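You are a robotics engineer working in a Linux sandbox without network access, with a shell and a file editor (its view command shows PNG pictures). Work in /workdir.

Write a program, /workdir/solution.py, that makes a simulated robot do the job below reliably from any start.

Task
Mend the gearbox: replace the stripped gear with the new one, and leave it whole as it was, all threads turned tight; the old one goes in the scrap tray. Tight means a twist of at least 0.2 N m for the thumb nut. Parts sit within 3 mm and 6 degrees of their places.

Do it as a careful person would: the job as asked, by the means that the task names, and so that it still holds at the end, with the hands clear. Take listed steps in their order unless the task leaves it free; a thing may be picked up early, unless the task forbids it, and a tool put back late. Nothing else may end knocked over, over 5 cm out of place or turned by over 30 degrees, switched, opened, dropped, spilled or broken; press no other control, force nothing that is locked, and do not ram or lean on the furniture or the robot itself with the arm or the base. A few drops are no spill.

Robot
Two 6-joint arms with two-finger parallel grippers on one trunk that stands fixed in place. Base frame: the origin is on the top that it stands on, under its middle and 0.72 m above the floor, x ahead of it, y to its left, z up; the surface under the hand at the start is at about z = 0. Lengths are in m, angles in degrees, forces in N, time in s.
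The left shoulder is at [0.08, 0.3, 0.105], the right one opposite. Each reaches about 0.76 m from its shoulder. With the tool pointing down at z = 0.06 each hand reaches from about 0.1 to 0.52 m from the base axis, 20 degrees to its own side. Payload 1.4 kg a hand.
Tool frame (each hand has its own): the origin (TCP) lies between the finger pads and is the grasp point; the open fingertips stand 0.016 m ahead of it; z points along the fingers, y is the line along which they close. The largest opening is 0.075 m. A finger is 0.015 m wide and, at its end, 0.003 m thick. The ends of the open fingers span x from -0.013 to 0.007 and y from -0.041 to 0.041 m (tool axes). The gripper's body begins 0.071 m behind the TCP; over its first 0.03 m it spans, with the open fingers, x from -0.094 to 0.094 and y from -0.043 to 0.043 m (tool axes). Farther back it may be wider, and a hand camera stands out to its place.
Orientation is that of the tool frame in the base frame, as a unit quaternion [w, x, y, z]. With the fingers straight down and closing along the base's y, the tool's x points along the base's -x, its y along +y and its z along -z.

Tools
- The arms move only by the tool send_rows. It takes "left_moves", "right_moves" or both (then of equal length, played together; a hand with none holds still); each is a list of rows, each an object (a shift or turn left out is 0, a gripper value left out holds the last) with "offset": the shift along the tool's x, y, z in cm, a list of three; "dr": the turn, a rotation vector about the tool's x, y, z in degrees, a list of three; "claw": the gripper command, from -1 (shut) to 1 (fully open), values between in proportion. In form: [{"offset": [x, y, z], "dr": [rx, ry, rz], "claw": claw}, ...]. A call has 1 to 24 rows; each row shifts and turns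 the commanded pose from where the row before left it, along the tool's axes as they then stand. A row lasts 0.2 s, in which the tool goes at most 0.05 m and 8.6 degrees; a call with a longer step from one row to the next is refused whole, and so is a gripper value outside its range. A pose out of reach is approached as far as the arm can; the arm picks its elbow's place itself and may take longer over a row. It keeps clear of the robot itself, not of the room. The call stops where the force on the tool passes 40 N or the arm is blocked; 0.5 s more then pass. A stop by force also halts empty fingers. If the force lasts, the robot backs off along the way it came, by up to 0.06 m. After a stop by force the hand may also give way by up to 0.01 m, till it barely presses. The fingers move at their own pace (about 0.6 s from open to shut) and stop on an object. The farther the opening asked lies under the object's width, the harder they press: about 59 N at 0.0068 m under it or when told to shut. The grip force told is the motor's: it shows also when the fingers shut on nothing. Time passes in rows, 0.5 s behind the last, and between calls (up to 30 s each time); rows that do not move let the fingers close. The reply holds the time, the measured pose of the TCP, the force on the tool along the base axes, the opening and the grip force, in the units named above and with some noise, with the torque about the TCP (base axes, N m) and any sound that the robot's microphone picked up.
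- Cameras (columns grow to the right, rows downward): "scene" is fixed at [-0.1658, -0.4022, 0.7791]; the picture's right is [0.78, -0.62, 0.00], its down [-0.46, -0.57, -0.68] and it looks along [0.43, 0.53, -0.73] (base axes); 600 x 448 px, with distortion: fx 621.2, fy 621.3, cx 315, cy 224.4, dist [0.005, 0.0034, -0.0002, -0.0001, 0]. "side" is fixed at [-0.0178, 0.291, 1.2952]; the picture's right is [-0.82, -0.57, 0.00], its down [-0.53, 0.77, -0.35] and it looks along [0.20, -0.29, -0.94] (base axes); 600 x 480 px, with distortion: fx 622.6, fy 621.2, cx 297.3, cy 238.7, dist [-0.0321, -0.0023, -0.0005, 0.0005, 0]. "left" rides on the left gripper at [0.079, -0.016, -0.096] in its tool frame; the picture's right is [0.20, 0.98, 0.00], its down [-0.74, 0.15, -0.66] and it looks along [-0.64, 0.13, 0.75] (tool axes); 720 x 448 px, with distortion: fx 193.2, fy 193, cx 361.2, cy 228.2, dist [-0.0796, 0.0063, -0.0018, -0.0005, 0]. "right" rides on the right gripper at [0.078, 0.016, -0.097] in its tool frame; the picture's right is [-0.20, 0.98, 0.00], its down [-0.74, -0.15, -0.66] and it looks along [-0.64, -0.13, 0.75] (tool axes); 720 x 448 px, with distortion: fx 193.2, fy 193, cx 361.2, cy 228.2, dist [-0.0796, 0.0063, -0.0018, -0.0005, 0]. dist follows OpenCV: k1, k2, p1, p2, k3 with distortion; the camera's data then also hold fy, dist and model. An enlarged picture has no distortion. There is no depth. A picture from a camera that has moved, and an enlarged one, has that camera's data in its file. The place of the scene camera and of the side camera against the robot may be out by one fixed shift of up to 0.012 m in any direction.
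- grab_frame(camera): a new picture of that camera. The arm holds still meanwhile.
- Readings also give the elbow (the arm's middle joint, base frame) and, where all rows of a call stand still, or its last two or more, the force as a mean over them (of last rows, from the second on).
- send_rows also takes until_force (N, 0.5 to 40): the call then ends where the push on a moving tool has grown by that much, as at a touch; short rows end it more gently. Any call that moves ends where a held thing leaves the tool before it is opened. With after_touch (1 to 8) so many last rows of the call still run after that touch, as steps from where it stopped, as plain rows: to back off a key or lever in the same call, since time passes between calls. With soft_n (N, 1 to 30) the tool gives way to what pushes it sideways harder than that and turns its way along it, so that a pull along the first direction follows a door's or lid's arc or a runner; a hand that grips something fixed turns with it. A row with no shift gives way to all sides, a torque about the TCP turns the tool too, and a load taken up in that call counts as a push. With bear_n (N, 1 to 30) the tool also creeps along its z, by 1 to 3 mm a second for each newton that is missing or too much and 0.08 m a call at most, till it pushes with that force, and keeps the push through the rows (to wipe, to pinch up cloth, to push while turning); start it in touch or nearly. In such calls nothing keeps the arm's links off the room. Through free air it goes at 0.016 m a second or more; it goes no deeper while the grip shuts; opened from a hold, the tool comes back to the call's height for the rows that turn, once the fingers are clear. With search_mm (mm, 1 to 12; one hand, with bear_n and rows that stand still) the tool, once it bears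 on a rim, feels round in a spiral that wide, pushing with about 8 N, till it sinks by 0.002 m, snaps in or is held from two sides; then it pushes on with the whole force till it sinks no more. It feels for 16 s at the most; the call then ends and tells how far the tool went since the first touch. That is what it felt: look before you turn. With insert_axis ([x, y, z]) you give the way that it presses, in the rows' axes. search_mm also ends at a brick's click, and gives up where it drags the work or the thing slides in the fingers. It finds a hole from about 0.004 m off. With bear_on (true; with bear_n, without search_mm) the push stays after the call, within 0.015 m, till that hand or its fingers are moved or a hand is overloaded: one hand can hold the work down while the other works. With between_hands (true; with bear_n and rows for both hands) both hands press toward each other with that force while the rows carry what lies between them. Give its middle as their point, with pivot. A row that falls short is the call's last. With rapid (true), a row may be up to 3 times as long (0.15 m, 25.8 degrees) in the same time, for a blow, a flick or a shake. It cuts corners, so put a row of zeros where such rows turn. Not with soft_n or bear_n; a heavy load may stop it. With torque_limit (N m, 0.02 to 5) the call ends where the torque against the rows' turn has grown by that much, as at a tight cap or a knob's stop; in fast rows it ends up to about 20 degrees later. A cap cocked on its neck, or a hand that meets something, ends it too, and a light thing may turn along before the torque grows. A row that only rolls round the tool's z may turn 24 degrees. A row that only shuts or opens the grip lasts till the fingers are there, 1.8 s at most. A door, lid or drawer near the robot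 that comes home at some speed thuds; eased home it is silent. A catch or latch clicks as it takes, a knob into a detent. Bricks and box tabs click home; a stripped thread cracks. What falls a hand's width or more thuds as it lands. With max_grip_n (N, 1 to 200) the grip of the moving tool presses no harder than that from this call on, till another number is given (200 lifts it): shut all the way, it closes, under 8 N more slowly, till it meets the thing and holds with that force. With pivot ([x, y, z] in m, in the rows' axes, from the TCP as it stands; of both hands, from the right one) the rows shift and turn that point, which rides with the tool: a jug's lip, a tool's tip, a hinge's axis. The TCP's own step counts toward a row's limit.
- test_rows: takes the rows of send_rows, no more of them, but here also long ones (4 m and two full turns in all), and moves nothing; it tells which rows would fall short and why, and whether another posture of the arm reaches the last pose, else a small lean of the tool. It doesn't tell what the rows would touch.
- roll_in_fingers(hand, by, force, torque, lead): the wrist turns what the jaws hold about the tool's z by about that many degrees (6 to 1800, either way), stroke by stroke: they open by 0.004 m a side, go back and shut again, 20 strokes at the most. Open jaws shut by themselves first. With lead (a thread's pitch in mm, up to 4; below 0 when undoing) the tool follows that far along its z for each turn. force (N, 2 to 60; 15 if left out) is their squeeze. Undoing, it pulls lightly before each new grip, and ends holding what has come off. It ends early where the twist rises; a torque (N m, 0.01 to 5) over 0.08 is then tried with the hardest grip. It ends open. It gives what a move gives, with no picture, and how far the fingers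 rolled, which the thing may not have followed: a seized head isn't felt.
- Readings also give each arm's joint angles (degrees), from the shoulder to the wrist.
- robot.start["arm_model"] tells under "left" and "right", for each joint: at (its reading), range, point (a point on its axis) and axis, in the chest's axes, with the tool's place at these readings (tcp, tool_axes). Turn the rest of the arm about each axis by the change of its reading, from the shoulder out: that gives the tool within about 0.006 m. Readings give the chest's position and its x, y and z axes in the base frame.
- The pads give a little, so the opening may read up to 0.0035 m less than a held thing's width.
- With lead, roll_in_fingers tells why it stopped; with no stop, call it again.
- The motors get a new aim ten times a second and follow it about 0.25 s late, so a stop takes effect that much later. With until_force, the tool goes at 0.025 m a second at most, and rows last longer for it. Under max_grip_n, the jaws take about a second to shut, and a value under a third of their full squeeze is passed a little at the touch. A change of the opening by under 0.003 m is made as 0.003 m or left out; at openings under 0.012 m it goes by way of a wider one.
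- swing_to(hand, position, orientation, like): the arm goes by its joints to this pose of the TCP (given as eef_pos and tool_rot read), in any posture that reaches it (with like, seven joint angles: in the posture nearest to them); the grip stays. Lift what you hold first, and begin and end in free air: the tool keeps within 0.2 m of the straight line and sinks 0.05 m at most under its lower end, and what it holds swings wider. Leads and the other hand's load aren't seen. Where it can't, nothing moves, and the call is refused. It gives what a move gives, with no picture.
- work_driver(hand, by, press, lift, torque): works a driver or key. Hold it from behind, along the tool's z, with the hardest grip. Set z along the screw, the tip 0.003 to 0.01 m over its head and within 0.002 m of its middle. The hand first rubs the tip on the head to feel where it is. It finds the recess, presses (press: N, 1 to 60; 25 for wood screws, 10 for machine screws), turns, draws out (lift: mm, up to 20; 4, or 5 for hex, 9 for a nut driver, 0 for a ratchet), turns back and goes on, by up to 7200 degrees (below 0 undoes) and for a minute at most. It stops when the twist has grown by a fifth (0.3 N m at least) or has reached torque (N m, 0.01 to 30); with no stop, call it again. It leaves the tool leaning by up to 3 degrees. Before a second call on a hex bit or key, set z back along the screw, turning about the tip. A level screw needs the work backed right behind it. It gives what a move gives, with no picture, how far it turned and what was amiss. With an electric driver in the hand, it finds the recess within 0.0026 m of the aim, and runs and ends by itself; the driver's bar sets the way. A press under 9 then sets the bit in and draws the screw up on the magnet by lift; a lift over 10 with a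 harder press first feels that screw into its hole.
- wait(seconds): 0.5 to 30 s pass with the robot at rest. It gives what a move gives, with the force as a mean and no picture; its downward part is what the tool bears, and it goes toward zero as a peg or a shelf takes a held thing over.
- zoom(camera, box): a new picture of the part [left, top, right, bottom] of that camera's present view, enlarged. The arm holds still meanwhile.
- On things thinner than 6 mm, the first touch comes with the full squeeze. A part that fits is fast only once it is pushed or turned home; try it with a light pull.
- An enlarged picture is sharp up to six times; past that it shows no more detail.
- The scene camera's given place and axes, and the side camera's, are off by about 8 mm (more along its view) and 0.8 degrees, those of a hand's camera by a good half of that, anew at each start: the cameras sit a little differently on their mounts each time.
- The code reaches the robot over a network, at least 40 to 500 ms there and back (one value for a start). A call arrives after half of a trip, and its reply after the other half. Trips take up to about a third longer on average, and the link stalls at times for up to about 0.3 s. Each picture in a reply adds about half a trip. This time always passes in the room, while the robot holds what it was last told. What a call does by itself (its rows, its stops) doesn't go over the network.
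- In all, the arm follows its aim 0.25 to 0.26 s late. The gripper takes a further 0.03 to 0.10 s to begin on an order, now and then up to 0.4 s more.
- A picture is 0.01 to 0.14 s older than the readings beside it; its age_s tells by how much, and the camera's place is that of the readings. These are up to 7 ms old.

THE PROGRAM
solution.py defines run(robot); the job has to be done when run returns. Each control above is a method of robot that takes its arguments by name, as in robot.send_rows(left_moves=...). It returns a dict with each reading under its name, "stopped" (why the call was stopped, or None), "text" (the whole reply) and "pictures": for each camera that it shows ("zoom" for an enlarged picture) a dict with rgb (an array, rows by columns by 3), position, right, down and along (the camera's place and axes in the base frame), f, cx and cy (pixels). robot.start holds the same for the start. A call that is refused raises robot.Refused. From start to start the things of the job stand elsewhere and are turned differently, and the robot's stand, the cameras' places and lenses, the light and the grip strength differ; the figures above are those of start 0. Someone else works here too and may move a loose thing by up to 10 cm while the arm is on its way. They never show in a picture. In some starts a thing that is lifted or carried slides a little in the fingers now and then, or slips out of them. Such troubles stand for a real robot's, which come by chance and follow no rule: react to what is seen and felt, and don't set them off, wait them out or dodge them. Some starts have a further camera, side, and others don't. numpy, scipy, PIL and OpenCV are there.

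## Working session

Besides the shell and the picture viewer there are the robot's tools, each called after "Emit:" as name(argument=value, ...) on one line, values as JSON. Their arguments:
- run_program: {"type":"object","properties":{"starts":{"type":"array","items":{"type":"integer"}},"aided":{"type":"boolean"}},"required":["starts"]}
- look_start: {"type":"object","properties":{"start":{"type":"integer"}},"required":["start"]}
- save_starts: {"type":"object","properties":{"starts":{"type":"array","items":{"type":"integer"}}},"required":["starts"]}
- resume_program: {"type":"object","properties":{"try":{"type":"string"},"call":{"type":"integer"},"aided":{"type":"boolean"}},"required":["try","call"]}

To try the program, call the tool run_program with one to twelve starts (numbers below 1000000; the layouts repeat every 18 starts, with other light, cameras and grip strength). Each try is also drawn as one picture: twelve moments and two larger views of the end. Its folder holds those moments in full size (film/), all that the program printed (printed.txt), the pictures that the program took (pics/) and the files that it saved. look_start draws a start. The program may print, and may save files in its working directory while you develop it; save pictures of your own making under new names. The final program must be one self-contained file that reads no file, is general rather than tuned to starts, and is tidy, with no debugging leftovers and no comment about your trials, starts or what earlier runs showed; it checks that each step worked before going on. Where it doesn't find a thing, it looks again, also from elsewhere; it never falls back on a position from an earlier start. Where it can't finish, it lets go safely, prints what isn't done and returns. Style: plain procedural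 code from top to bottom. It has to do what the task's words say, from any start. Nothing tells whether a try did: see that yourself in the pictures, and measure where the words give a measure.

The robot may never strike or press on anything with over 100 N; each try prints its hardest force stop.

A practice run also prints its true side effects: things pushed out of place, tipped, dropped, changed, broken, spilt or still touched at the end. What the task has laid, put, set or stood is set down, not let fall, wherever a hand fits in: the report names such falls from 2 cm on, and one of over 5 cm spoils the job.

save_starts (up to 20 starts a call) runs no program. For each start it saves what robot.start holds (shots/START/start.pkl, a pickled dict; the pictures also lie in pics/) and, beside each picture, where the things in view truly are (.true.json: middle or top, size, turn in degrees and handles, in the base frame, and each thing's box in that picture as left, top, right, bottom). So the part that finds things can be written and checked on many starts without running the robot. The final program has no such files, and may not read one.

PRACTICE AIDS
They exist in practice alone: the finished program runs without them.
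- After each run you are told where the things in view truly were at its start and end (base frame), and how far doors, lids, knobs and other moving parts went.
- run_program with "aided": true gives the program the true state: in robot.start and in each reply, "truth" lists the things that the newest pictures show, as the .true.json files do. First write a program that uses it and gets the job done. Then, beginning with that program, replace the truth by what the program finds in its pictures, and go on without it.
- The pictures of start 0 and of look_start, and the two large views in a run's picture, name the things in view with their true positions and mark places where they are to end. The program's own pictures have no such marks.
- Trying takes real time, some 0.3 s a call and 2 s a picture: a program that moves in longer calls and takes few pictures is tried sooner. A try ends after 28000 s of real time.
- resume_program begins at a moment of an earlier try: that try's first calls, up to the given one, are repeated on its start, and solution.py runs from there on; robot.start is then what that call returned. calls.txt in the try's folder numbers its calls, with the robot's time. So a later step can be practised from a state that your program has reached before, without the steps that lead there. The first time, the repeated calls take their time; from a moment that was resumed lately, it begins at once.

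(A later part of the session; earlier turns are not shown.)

```bash
cd /workdir; cat $(ls -d runs/* | tail -1)/trace.txt
```

```text
[5 5s] zoom  4.43 times; it has an f, cx and cy of its own
[5 5s]   fit locate_camera p5 share 0.79 good 102 [-2.4  -1.24 -4.59  0.   -0.16  0.12]
[7 6s] zoom  2.74 times; it has an f, cx and cy of its own
[7 6s]   fit locate_camera p7 share 0.89 good 132 [-0.54 -0.18  0.56 -0.14  0.12  0.13]
[7 6s] [ 81.18  17.49 -92.62]
[8 6s] zoom  2.57 times; it has an f, cx and cy of its own
[8 6s]   fit look_at_box p8 share 0.64 good 671 [-5.34 11.27  2.93  2.76  0.57 -1.66]
[10 11s] PLAN spool 2.9240693271083993 90.0 0.0
[12 12s] zoom  1.94 times; it has an f, cx and cy of its own
[12 12s]   fit look_at_box p12 share 0.65 good 659 [ 0.17  0.86 -0.4   0.36  0.05 -0.28]
[14 16s] zoom  1.83 times; it has an f, cx and cy of its own
[14 16s]   fit look_at_box p14 share 0.64 good 643 [-0.66 -0.6   0.28 -0.01 -0.09  0.17]
[14 16s] hover [ 0.27 -0.03  1.68 -0.04  0.12 -0.02] bias [ 0.06  0.01  0.16 -0.07 -0.03 -0.05] off [-0.09 -0.05  0.46  2.59  0.15  0.3 ]
[15 18s] down [-0.75  0.2  -3.79 -0.07 -0.35  0.04] [ 0.05 -0.22 -0.51  0.51 -0.08 -0.02]
[16 18s] zoom  1.60 times; it has an f, cx and cy of its own
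[16 18s]   fit look_at_box p16 share 0.63 good 629 [-0.27  0.69 -0.24  0.2  -0.04 -0.04]
[16 18s] down [-0.37 -0.09 -4.03 -0.08 -0.2   0.01]
[17 21s] grip 0.0411 [ 1.8 -0.2  1.3]
[18 22s] send_rows  heard: pop
[18 22s] lifted [-0.95  0.16  1.6  -0.1  -0.06 -0.09] [-1.5 -0.2 -1.3] 0.0411
[19 22s] zoom  5.46 times; it has an f, cx and cy of its own
[19 22s]   fit look_in_hand:spool p19 share 0.57 good 64 [ 0.11 -0.16 -4.03  0.18  0.02 36.41]
[20 22s] zoom  1.77 times; it has an f, cx and cy of its own
[20 22s]   fit look_at_box p20 share 0.63 good 603 [-0.03 -1.01  0.25 -0.23 -0.11  0.08]
[21 22s] zoom  4.43 times; it has an f, cx and cy of its own
[21 22s]   snap scene
[24 34s] send_rows stopped in row 8 (right hand): the force on the tool changed by as much as was asked; the commanded pose now l stopped in row 8 (right hand): the force on the tool changed by as much as was asked; the commanded pose now lies on the row's line, as far along as the tool got
[24 34s] put [ 1.6   0.52 -0.31 -0.01 -0.58 -0.16] [0.7 0.1 0.2]
[27 36s] zoom  4.78 times; it has an f, cx and cy of its own
[27 36s]   fit rough_park:spool p27 share 0.64 good 83 [-1.06 -1.25  0.56  0.05  0.59 -2.19]
[27 36s] CHECKPOINT spool
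[27 36s] PLAN motor 2.79208817065848 80.0 0.0
[30 42s] zoom  2.87 times; it has an f, cx and cy of its own
[30 42s]   fit look_at_box p30 share 0.68 good 710 [-0.28 -3.14 -0.26  0.22 -0.05  0.04]
[32 46s] zoom  2.74 times; it has an f, cx and cy of its own
[32 46s]   fit look_at_box p32 share 0.68 good 719 [-0.35  0.87  0.36  0.18  0.21 -0.09]
[32 46s] hover [ 0.52 -1.45  0.58  0.3   0.05  0.03] bias [ 0.02  0.02  0.22 -0.09 -0.    0.06] off [-0.05 -0.41  0.98  2.66  0.05 -1.35]
[34 51s] zoom  2.78 times; it has an f, cx and cy of its own
[34 51s]   fit look_at_box p34 share 0.68 good 709 [-0.49 -0.03  0.02  0.04  0.07  0.05]
[34 51s] hover [-0.14 -0.25 -0.74  0.03  0.01 -0.08] bias [ 0.01  0.04  0.11  0.01 -0.02 -0.01] off [-0.06 -0.42  0.99  2.66  0.12 -1.36]
[35 54s] down [-2.44  0.51 -1.12  0.05  0.04  0.02] [-0.12  0.62 -0.83  0.55  0.01 -0.12]
[36 54s] zoom  2.24 times; it has an f, cx and cy of its own
[36 54s]   fit look_at_box p36 share 0.67 good 680 [ 0.3   0.75  0.4   0.18  0.09 -0.1 ]
[36 54s] down [-1.84  0.8  -0.67  0.13  0.19 -0.07]
[37 56s] grip 0.0329 [0.2 1.  0.5]
[38 58s] send_rows  heard: pop
[38 58s] lifted [-1.56  0.01  5.49  0.13  0.02 -0.15] [-2.7 -0.5 -3.8] 0.0329
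[39 58s] zoom  3.70 times; it has an f, cx and cy of its own
[39 58s]   fit look_in_hand:motor p39 share 0.55 good 80 [-0.35 -1.43 -0.13 -0.05  0.43 -1.28]
[40 58s] zoom  2.64 times; it has an f, cx and cy of its own
[40 58s]   fit look_at_box p40 share 0.68 good 582 [ 0.17 -0.87  0.06 -0.14 -0.07 -0.03]
[41 58s] zoom  5.14 times; it has an f, cx and cy of its own
[41 58s]   snap scene
[45 72s] send_rows stopped in row 7 (right hand): the force on the tool changed by as much as was asked; the commanded pose now l stopped in row 7 (right hand): the force on the tool changed by as much as was asked; the commanded pose now lies on the row's line, as far along as the tool got
[45 72s] put [ 0.03  1.38 -1.62  0.57  0.04  0.16] [-1.  -0.3  0.9]
[48 75s] zoom  4.44 times; it has an f, cx and cy of its own
[48 75s]   fit rough_park:motor p48 share 0.59 good 135 [ 0.04 -0.7  -0.14 -0.61  0.82 -3.08]
[48 75s] CHECKPOINT motor
[48 75s] PLAN collar 2.629520966575946 90.0 0.0
[51 81s] zoom  1.69 times; it has an f, cx and cy of its own
[51 81s]   fit look_at_box p51 share 0.65 good 549 [-0.77  0.39 -0.73  0.13  0.06  0.18]
[53 85s] zoom  1.59 times; it has an f, cx and cy of its own
[53 85s]   fit look_at_box p53 share 0.64 good 538 [-0.11 -0.35  0.55  0.02  0.12 -0.1 ]
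[53 85s] hover [-2.28  0.34 -0.85  0.36 -0.61 -0.07] bias [-0.07  0.13  0.32 -0.1  -0.16 -0.09] off [-0.08 -0.22  0.63  2.68  0.19 -1.28]
[55 90s] zoom  1.58 times; it has an f, cx and cy of its own
[55 90s]   fit look_at_box p55 share 0.64 good 534 [-0.39  0.37 -0.01  0.16  0.05  0.08]
[55 90s] hover [-0.05  0.52 -0.38  0.14  0.   -0.06] bias [ 0.03  0.11  0.3  -0.1  -0.11 -0.05] off [-0.1  -0.19  0.59  2.79  0.23 -1.2 ]
[56 92s] down [-1.63  0.6  -4.73  0.11 -0.81 -0.04] [ 0.21 -0.44 -0.29  0.28  0.03  0.08]
[57 92s] zoom  1.55 times; it has an f, cx and cy of its own
[57 92s]   fit look_at_box p57 share 0.62 good 518 [-0.2   0.37 -0.29  0.24 -0.   -0.  ]
[57 92s] down [-1.48  0.43 -5.08  0.13 -0.68 -0.04]
[58 93s] grip 0.0229 [0.5 1.3 2.8]
[59 95s] lifted [-0.49 -0.7   4.23  0.11  0.22  0.1 ] [-0.7  0.7 -1.5] 0.0229
[60 95s] zoom  5.93 times; it has an f, cx and cy of its own
[60 95s]   fit look_in_hand:collar p60 share 0.73 good 38 [ 0.16 -0.31 -5.09 -1.23  1.58  0.01]
[61 95s] zoom  1.73 times; it has an f, cx and cy of its own
[61 95s]   fit look_at_box p61 share 0.66 good 497 [ 1.28  0.06  0.21 -0.11  0.11 -0.13]
[62 95s] zoom  4.43 times; it has an f, cx and cy of its own
[62 95s]   snap scene
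[65 108s] send_rows stopped in row 9 (right hand): the force on the tool changed by as much as was asked; the commanded pose now l stopped in row 9 (right hand): the force on the tool changed by as much as was asked; the commanded pose now lies on the row's line, as far along as the tool got
[65 108s] put [ 1.77 -2.23 -0.59 -0.36 -0.64 -0.27] [ 1.2 -0.9  0. ]
[68 110s] zoom  5.88 times; it has an f, cx and cy of its own
[68 110s]   fit rough_park:collar p68 share 0.69 good 61 [-0.92 -0.72 -0.36  0.69  1.15 -0.  ]
[68 110s] CHECKPOINT collar
[68 110s] PLAN nut by the spool 2.8233677705611475 90.0 0.0
[71 116s] zoom  1.94 times; it has an f, cx and cy of its own
[71 116s]   fit look_at_box p71 share 0.64 good 484 [-1.77  0.42 -0.85 -0.    0.09  0.21]
[73 121s] zoom  1.94 times; it has an f, cx and cy of its own
[73 121s]   fit look_at_box p73 share 0.65 good 466 [ 0.53  0.1   0.44  0.12  0.06 -0.19]
[73 121s] hover [-0.06  0.44 -1.13  0.1   0.03 -0.16] bias [-0.01  0.01  0.08  0.06  0.01 -0.01] off [-0.19 -0.06  0.29  2.86  0.2  -1.28]
[74 122s] down [-0.83  0.29 -6.04  0.16 -0.51 -0.12] [ 0.13 -0.51 -0.79  0.95  0.1   0.  ]
[75 122s] zoom  1.93 times; it has an f, cx and cy of its own
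[75 122s]   fit look_at_box p75 share 0.62 good 420 [ 0.06  0.99 -0.16  0.41  0.07  0.01]
[75 122s] down [-0.28  0.38 -6.33  0.2  -0.23 -0.11]
[75 122s] CHECKPOINT at nut
[76 206s] roll_in_fingers  fingers rolled: -148.0|strokes: 5
[76 206s] [ -0.08   3.03  -6.62  -0.05   0.36 -86.09] 0.0747
[77 206s] zoom  7.32 times; it has an f, cx and cy of its own
[77 206s]   snap scene
[78 206s] zoom  2.02 times; it has an f, cx and cy of its own
[78 206s]   fit look_at_box p78 share 0.77 good 578 [ 0.74 -0.91  0.3  -0.53 -0.26 -0.04]
[79 280s] roll_in_fingers  fingers rolled: -3.0|strokes: 3
[79 280s] [-13.05  -0.92   1.69   2.6   -1.69 -61.62] 0.0744
[80 280s] zoom  7.21 times; it has an f, cx and cy of its own
[80 280s]   snap scene
[81 280s] zoom  1.80 times; it has an f, cx and cy of its own
[81 280s]   fit look_at_box p81 share 0.75 good 335 [-1.78 -1.32  0.65 -0.08  0.41  0.29]
[82 353s] roll_in_fingers  fingers rolled: -33.0|strokes: 4
[82 353s] [  -6.14    0.09   15.32   -0.1    -0.38 -116.61] 0.0751
[83 353s] zoom  7.24 times; it has an f, cx and cy of its own
[83 353s]   snap scene
[84 353s] zoom  1.98 times; it has an f, cx and cy of its own
[84 353s]   fit look_at_box p84 share 0.74 good 320 [ 2.27  1.95 -0.54 -1.   -0.3   0.  ]
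[84 353s] CHECKPOINT end
```

```bash
cd /workdir && ls && wc -l src/*.py dev/*.py && cat build.sh
```

```text
X3.pkl
__pycache__
an.py
an2.py
build.sh
bundle.py
dev
draw.py
exp_base.py
fing.pkl
fing.py
kin.py
lay.py
model0.py
mont.py
old
pics
runs
shots
solution.py
src
start0
tab.py
v
vis.py
  130 src/a_geom.py
   82 src/b_shapes.py
   80 src/c_parts.py
  147 src/d_vision.py
  302 src/e_arm.py
  121 src/f_plan.py
   93 dev/debug.py
   79 dev/x1.py
 1034 total
#!/bin/bash
# build.sh [dev files...]
cd /workdir; cat src/*.py "$@" > solution.py; python3 -m py_compile solution.py
```

```bash
cd /workdir && cat src/a_geom.py src/b_shapes.py src/c_parts.py
```

```text
"""Mends the winch gearbox: strips it down, swaps the green gear and builds it up again.

Every hand camera is first located against its own fingers. Edge models of the parts are then
fitted to its pictures, which gives the true place of the hand against the gearbox and of the
part in the hand. Model sizes are in mm, everything else is in m and radians.
"""
import cv2
import numpy as np
from scipy.spatial import ConvexHull
from scipy.spatial.transform import Rotation

MM = 0.001
DEG = np.pi / 180
HANDS = ('left', 'right')
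JOINTS = [0, 1, 3, 4, 5, 6]
EYE = np.eye(4)


# ---------------------------------------------------------------- poses and arm kinematics

def turn(vector):
    return cv2.Rodrigues(np.array(vector, float))[0]


def pose(R, p):
    T = np.eye(4)
    T[:3, :3] = R
    T[:3, 3] = p
    return T


def shift(x=0., y=0., z=0., yaw=0.):
    return pose(turn([0, 0, yaw]), [x, y, z])


def inv(T):
    return pose(T[:3, :3].T, -T[:3, :3].T @ T[:3, 3])


def apply(T, points):
    return np.asarray(points) @ T[:3, :3].T + T[:3, 3]


def twist(v):
    return pose(turn(v[3:]), v[:3])


def untwist(T):
    return np.r_[T[:3, 3], Rotation.from_matrix(T[:3, :3]).as_rotvec()]


def yaw_of(T):
    return np.arctan2(T[1, 0] - T[0, 1], T[0, 0] + T[1, 1])


def tilt_of(T):
    return np.arccos(np.clip(T[2, 2], -1, 1))


def wrap(angle, period=2 * np.pi):
    return (angle + period / 2) % period - period / 2


def raised(T, height):
    return shift(z=height) @ T


def pointing_down(x, y, z, yaw=0., pitch=0.):
    """Tool pose; at yaw 0 the camera is on the robot's side, and pitch leans the fingers away from it."""
    return pose(turn([0, 0, yaw]) @ turn([0, np.pi - pitch, 0]), [x, y, z])


def forward(arm, q):
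    """Tool poses and Jacobians for rows of joint angles."""
    R = np.tile(np.eye(3), (len(q), 1, 1))
    p = np.zeros((len(q), 3))
    axes, points = [], []
    for i in range(6):
        axis, point = arm['axis'][i], arm['point'][i]
        K = np.cross(np.eye(3), axis)
        angle = (q[:, i] - arm['at'][i])[:, None, None]
        axes.append(R @ axis)
        points.append(R @ point + p)
        R = R @ (np.eye(3) + np.sin(angle) * K + (1 - np.cos(angle)) * (K @ K))
        p = points[-1] - R @ point
    T = np.tile(EYE, (len(q), 1, 1))
    T[:, :3, :3] = R @ arm['tool'][:3, :3]
    T[:, :3, 3] = R @ arm['tool'][:3, 3] + p
    axes, points = np.stack(axes, 2), np.stack(points, 2)
    return T, np.concatenate([np.cross(axes, T[:, :3, 3, None] - points, axis=1), axes], 1)


def tool_at(arm, q):
    return forward(arm, q[None])[0][0]


def pose_errors(goals, T):
    spin = Rotation.from_matrix(goals[:, :3, :3] @ T[:, :3, :3].transpose(0, 2, 1)).as_rotvec()
    return np.c_[goals[:, :3, 3] - T[:, :3, 3], spin]


def inverse(arm, goals, seed=None, margin=DEG):
    """True joint angles for tool poses. At a joint's end the orientation gives way, not the place."""
    goals = np.asarray(goals)
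    low = arm['range'][:, 0] + arm['offset'] + margin
    high = arm['range'][:, 1] + arm['offset'] - margin
    if seed is None:
        away = goals[:, :2, 3] - 0.044 * goals[:, :2, 0] - arm['point'][0, :2]
        bearing = np.arctan2(away[:, 1], away[:, 0])
        roll = wrap(np.arctan2(-goals[:, 0, 1], goals[:, 1, 1]) - bearing)
        seed = np.tile(np.array([0, 20, 90, 70, 90, 0]) * DEG, (len(goals), 1))
        seed[:, 0] = bearing * np.sign(arm['axis'][0, 2])
        seed[:, 5] = roll * np.sign(arm['axis'][5, 2])
    q = np.clip(np.broadcast_to(seed, (len(goals), 6)), low, high)
    weight = np.array([1, 1, 1, .02, .02, .02])
    for _ in range(25):
        T, J = forward(arm, q)
        error = pose_errors(goals, T) * weight
        J = J * weight[:, None]
        free = np.ones(q.shape, bool)
        for _ in range(2):
            A = J * free[:, None]
            At = A.transpose(0, 2, 1)
            step = np.linalg.solve(At @ A + 1e-6 * np.eye(6), At @ error[..., None])[..., 0]
            free &= ~((q <= low) & (step < 0) | (q >= high) & (step > 0))
        largest = np.abs(step).max(1, keepdims=True)
        q = np.clip(q + step * np.minimum(1, .3 / (largest + 1e-12)), low, high)
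        if largest.max() < 1e-5:
            break
    return q, pose_errors(goals, forward(arm, q)[0])


# ---------------------------------------------------------------- shapes
# A shape is a list of features: edges (points and directions), cylinder flanks and convex solids.

def circle(r, z, x=0., count=24, phase=0.):
    angle = phase + np.arange(count) * 2 * np.pi / count
    return np.c_[x + r * np.cos(angle), r * np.sin(angle), np.full(count, z)]


def line(corners, step=2., closed=False):
    corners = np.asarray(corners, float)
    if closed:
        corners = np.vstack([corners, corners[:1]])
    points, directions = [], []
    for a, b in zip(corners[:-1], corners[1:]):
        length = np.linalg.norm(b - a)
        count = max(1, round(length / step))
        points.append(a + (b - a) * ((np.arange(count) + .5) / count)[:, None])
        directions.append(np.tile((b - a) / length, (count, 1)))
    return {'points': np.vstack(points) * MM, 'directions': np.vstack(directions)}


def ring(r, z, x=0., count=48):
    points = circle(r, z, count=count)
    return {'points': (points + [x, 0, 0]) * MM, 'directions': np.cross([0, 0, 1], points) / r}


def frame(a, b, z, x=0., cut=0., step=2.):
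    edge = line([[a, b, z], [-a, b, z], [-a, -b, z], [a, -b, z]], step, True)
    keep = (np.abs(edge['points'][:, :2]) < np.array([a - cut, b - cut]) * MM).any(1)
    return {'points': edge['points'][keep] + [x * MM, 0, 0], 'directions': edge['directions'][keep]}


def flank(r, z0, z1, x=0.):
    return {'flank': np.array([r, z0, z1, x]) * MM}


def solid(corners):
    corners = np.asarray(corners, float) * MM
    return {'planes': np.unique(ConvexHull(corners).equations.round(7), axis=0)}


def drum(r, z0, z1, x=0.):
    feature = solid(np.vstack([circle(r - .15, z0 + .15, x), circle(r - .15, z1 - .15, x)]))
    levels = np.linspace(z0, z1, 2 + int((z1 - z0) / 10))
    feature['skin'] = np.vstack([circle(r, z, x, int(6 + r)) for z in levels]) * MM
    return feature


def slab(a, b, z0, z1, x=0.):
    feature = solid([[x + i * (a - .15), j * (b - .15), z]
                     for i in (-1, 1) for j in (-1, 1) for z in (z0 + .15, z1 - .15)])
    feature['skin'] = frame(a, b, z1, x, step=6.)['points']
    return feature


def on_finger(side, opening, points):
    return [[x, side * (opening / 2 / MM + y), z] for x, y, z in points]


def finger_shape(opening):
    """The edges of the finger ends that the hand camera sees."""
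    outline = (((-2.5, 0, 16), (5.5, 0, 16)), ((7, .5, 15.2), (7, 2.2, 15.2)), ((-5, 0, 14.3), (-25, 0, -7.5)),
               ((7, 2.95, 13.5), (7, 7.6, -12)), ((7.3, 9.3, -17), (7.7, 19.5, -41.7)))
    core = [(x, y, z) for z, back, thick in ((15, -3, 2), (-12, -28, 7)) for x in (back, 6.6) for y in (.3, thick)]
    shape = []
    for side in (-1, 1):
        shape += [line(on_finger(side, opening, edge), .5 if edge[0][2] > 15 else 1.5) for edge in outline]
        shape.append(solid(on_finger(side, opening, core)))
    return shape


def hand_shape(opening, grow=0.):
    """Solids of the fingers and of the gripper's body."""
    shape = [slab(52, 60, -230, -71, -42)]
    for side in (-1, 1):
        for levels in (((16 + grow, -4, 3), (-13, -30, 8)), ((-13, -30, 8), (-71, -82, 32))):
            corners = [(x, y, z) for z, back, thick in levels
                       for x in (back - grow, 7.5 + grow) for y in (-grow, thick + grow)]
            shape.append(solid(on_finger(side, opening, corners)))
    return shape


# ---------------------------------------------------------------- the parts
# The gearbox's x axis runs from the motor to the spool; each part's origin is the middle of its foot.

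X_NUT, X_MOTOR, X_BLUE, X_GREEN, X_RED = 112., -67., -24.5, 18., 60.5


def toothed(profile, count, z, step):
    """An outline that repeats a profile of (angle in degrees, radius) count times."""
    corners = [[r * np.cos(a), r * np.sin(a), z] for k in range(count)
               for a, r in ((angle * DEG + 2 * np.pi * k / count, r) for angle, r in profile)]
    return line(corners, step, True)


BASE = [frame(130, 40, 14), frame(130, 40, 0), slab(130, 40, 0, 14),
        drum(32, 14, 23, X_RED), drum(9, 23, 55, X_RED), drum(7.5, 55, 75, X_RED), drum(6, 75, 94, X_RED)]
for x_pin in (-X_NUT, X_NUT):
    BASE += [drum(8, 14, 56, x_pin), flank(8, 16, 54, x_pin), drum(2.7, 56, 76, x_pin)]
for x_pin in (X_BLUE, X_GREEN):
    BASE += [drum(4, 14, 62, x_pin)]
BASE += [drum(8, 14, 24, X_BLUE)]

COVER = [frame(128, 24, 7, cut=5), frame(128, 24, 0, cut=5), slab(128, 24, 0, 7), slab(22.5, 22.5, 7, 14, X_MOTOR),
         frame(22.5, 22.5, 7, X_MOTOR, 3), ring(5.2, 7, X_BLUE, 24), ring(5.2, 7, X_GREEN, 24)]
SPOOL = [ring(21, 26), ring(21, 18), ring(21, 0), drum(21, 18, 26), drum(21, 0, 3.5), drum(17, 3.5, 18)]
SPOOL_HEX = [line(circle(6.5, 26, count=6), 1., True)]
MOTOR = [drum(17, 47, 93), ring(17, 92.5), flank(17, 48, 92), ring(17, 85), ring(17.1, 75), ring(17.1, 56.5),
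         slab(19, 19, 29, 47), drum(14, 0, 29)]
MOTOR_BLOCK = [frame(19, 19, 46.7, cut=2)]
COLLAR = [ring(12, 10), ring(12, 0), flank(12, 1, 9), drum(12, 0, 10)]
SPACER = [ring(8, 10), ring(8, 0), ring(4.7, 10, count=24), flank(8, 1, 9), drum(8, 0, 10)]
NUT = [ring(3.4, 14, count=24), drum(13, 3, 14)]
NUT_LOBES = [toothed(((0, 13.8), (10, 12.8)), 18, 13.8, 1.2)]
GEAR = [ring(9, 31), ring(4.7, 31, count=24), flank(9, 21, 30), drum(9, 20, 31), drum(28, 10, 20), drum(14, 0, 10)]
GEAR_TEETH = [toothed(((-3.5, 28), (-1, 31.8), (1, 31.8), (3.5, 28)), 30, 18.5, 2.)]


def part_kind(body, detail, period, seat, entry, width, tip, height, radius, free=True):
    """detail: edges that repeat every period degrees; seat: x and z in the gearbox; entry: height of its
    foot when it comes clear; width and tip: where it is gripped; free: any turn about z will do."""
    return {'body': body, 'detail': detail, 'period': period * DEG, 'seat': shift(seat[0] * MM, 0, seat[1] * MM),
            'entry': entry * MM, 'width': width * MM, 'tip': tip * MM, 'height': height * MM,
            'radius': radius * MM, 'free': free}


KINDS = {
    'spool': part_kind(SPOOL, SPOOL_HEX, 60, (X_RED, 75), 94, 42, 9, 26, 21, False),
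    'motor': part_kind(MOTOR, MOTOR_BLOCK, 90, (X_MOTOR, 34), 70, 34, 58, 96, 27, False),
    'collar': part_kind(COLLAR, [], 360, (X_RED, 63), 94, 24, 3, 10, 12),
    'nut by the motor': part_kind(NUT, NUT_LOBES, 20, (-X_NUT, 63), 76, 27.5, 8, 14, 14),
    'nut by the spool': part_kind(NUT, NUT_LOBES, 20, (X_NUT, 63), 76, 27.5, 5, 14, 14),
    'cover': part_kind(COVER, [], 360, (0, 56), 94, 48, 0, 14, 130, False),
    'spacer': part_kind(SPACER, [], 360, (X_GREEN, 45), 62, 16, 3, 10, 8),
    'blue gear': part_kind(GEAR, GEAR_TEETH, 12, (X_BLUE, 24), 62, 18, 23, 31, 32),
    'stripped gear': part_kind(GEAR, GEAR_TEETH, 12, (X_GREEN, 14), 62, 18, 23, 31, 32),
    'new gear': part_kind(GEAR, GEAR_TEETH, 12, (X_GREEN, 14), 62, 18, 23, 31, 32),
}


def seated(shape, seat):
    """A part's shape in the gearbox's frame."""
    move = seat[:3, 3]
    moved = []
    for feature in shape:
        feature = dict(feature)
        for key in ('points', 'skin'):
            if key in feature:
                feature[key] = feature[key] + move
        if 'flank' in feature:
            feature['flank'] = feature['flank'] + [0, move[2], move[2], move[0]]
        if 'planes' in feature:
            planes = feature['planes']
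            feature['planes'] = np.c_[planes[:, :3], planes[:, 3] - planes[:, :3] @ move]
        moved.append(feature)
    return moved


def skin_of(shape):
    return np.vstack([feature['skin'] for feature in shape if 'skin' in feature])
```

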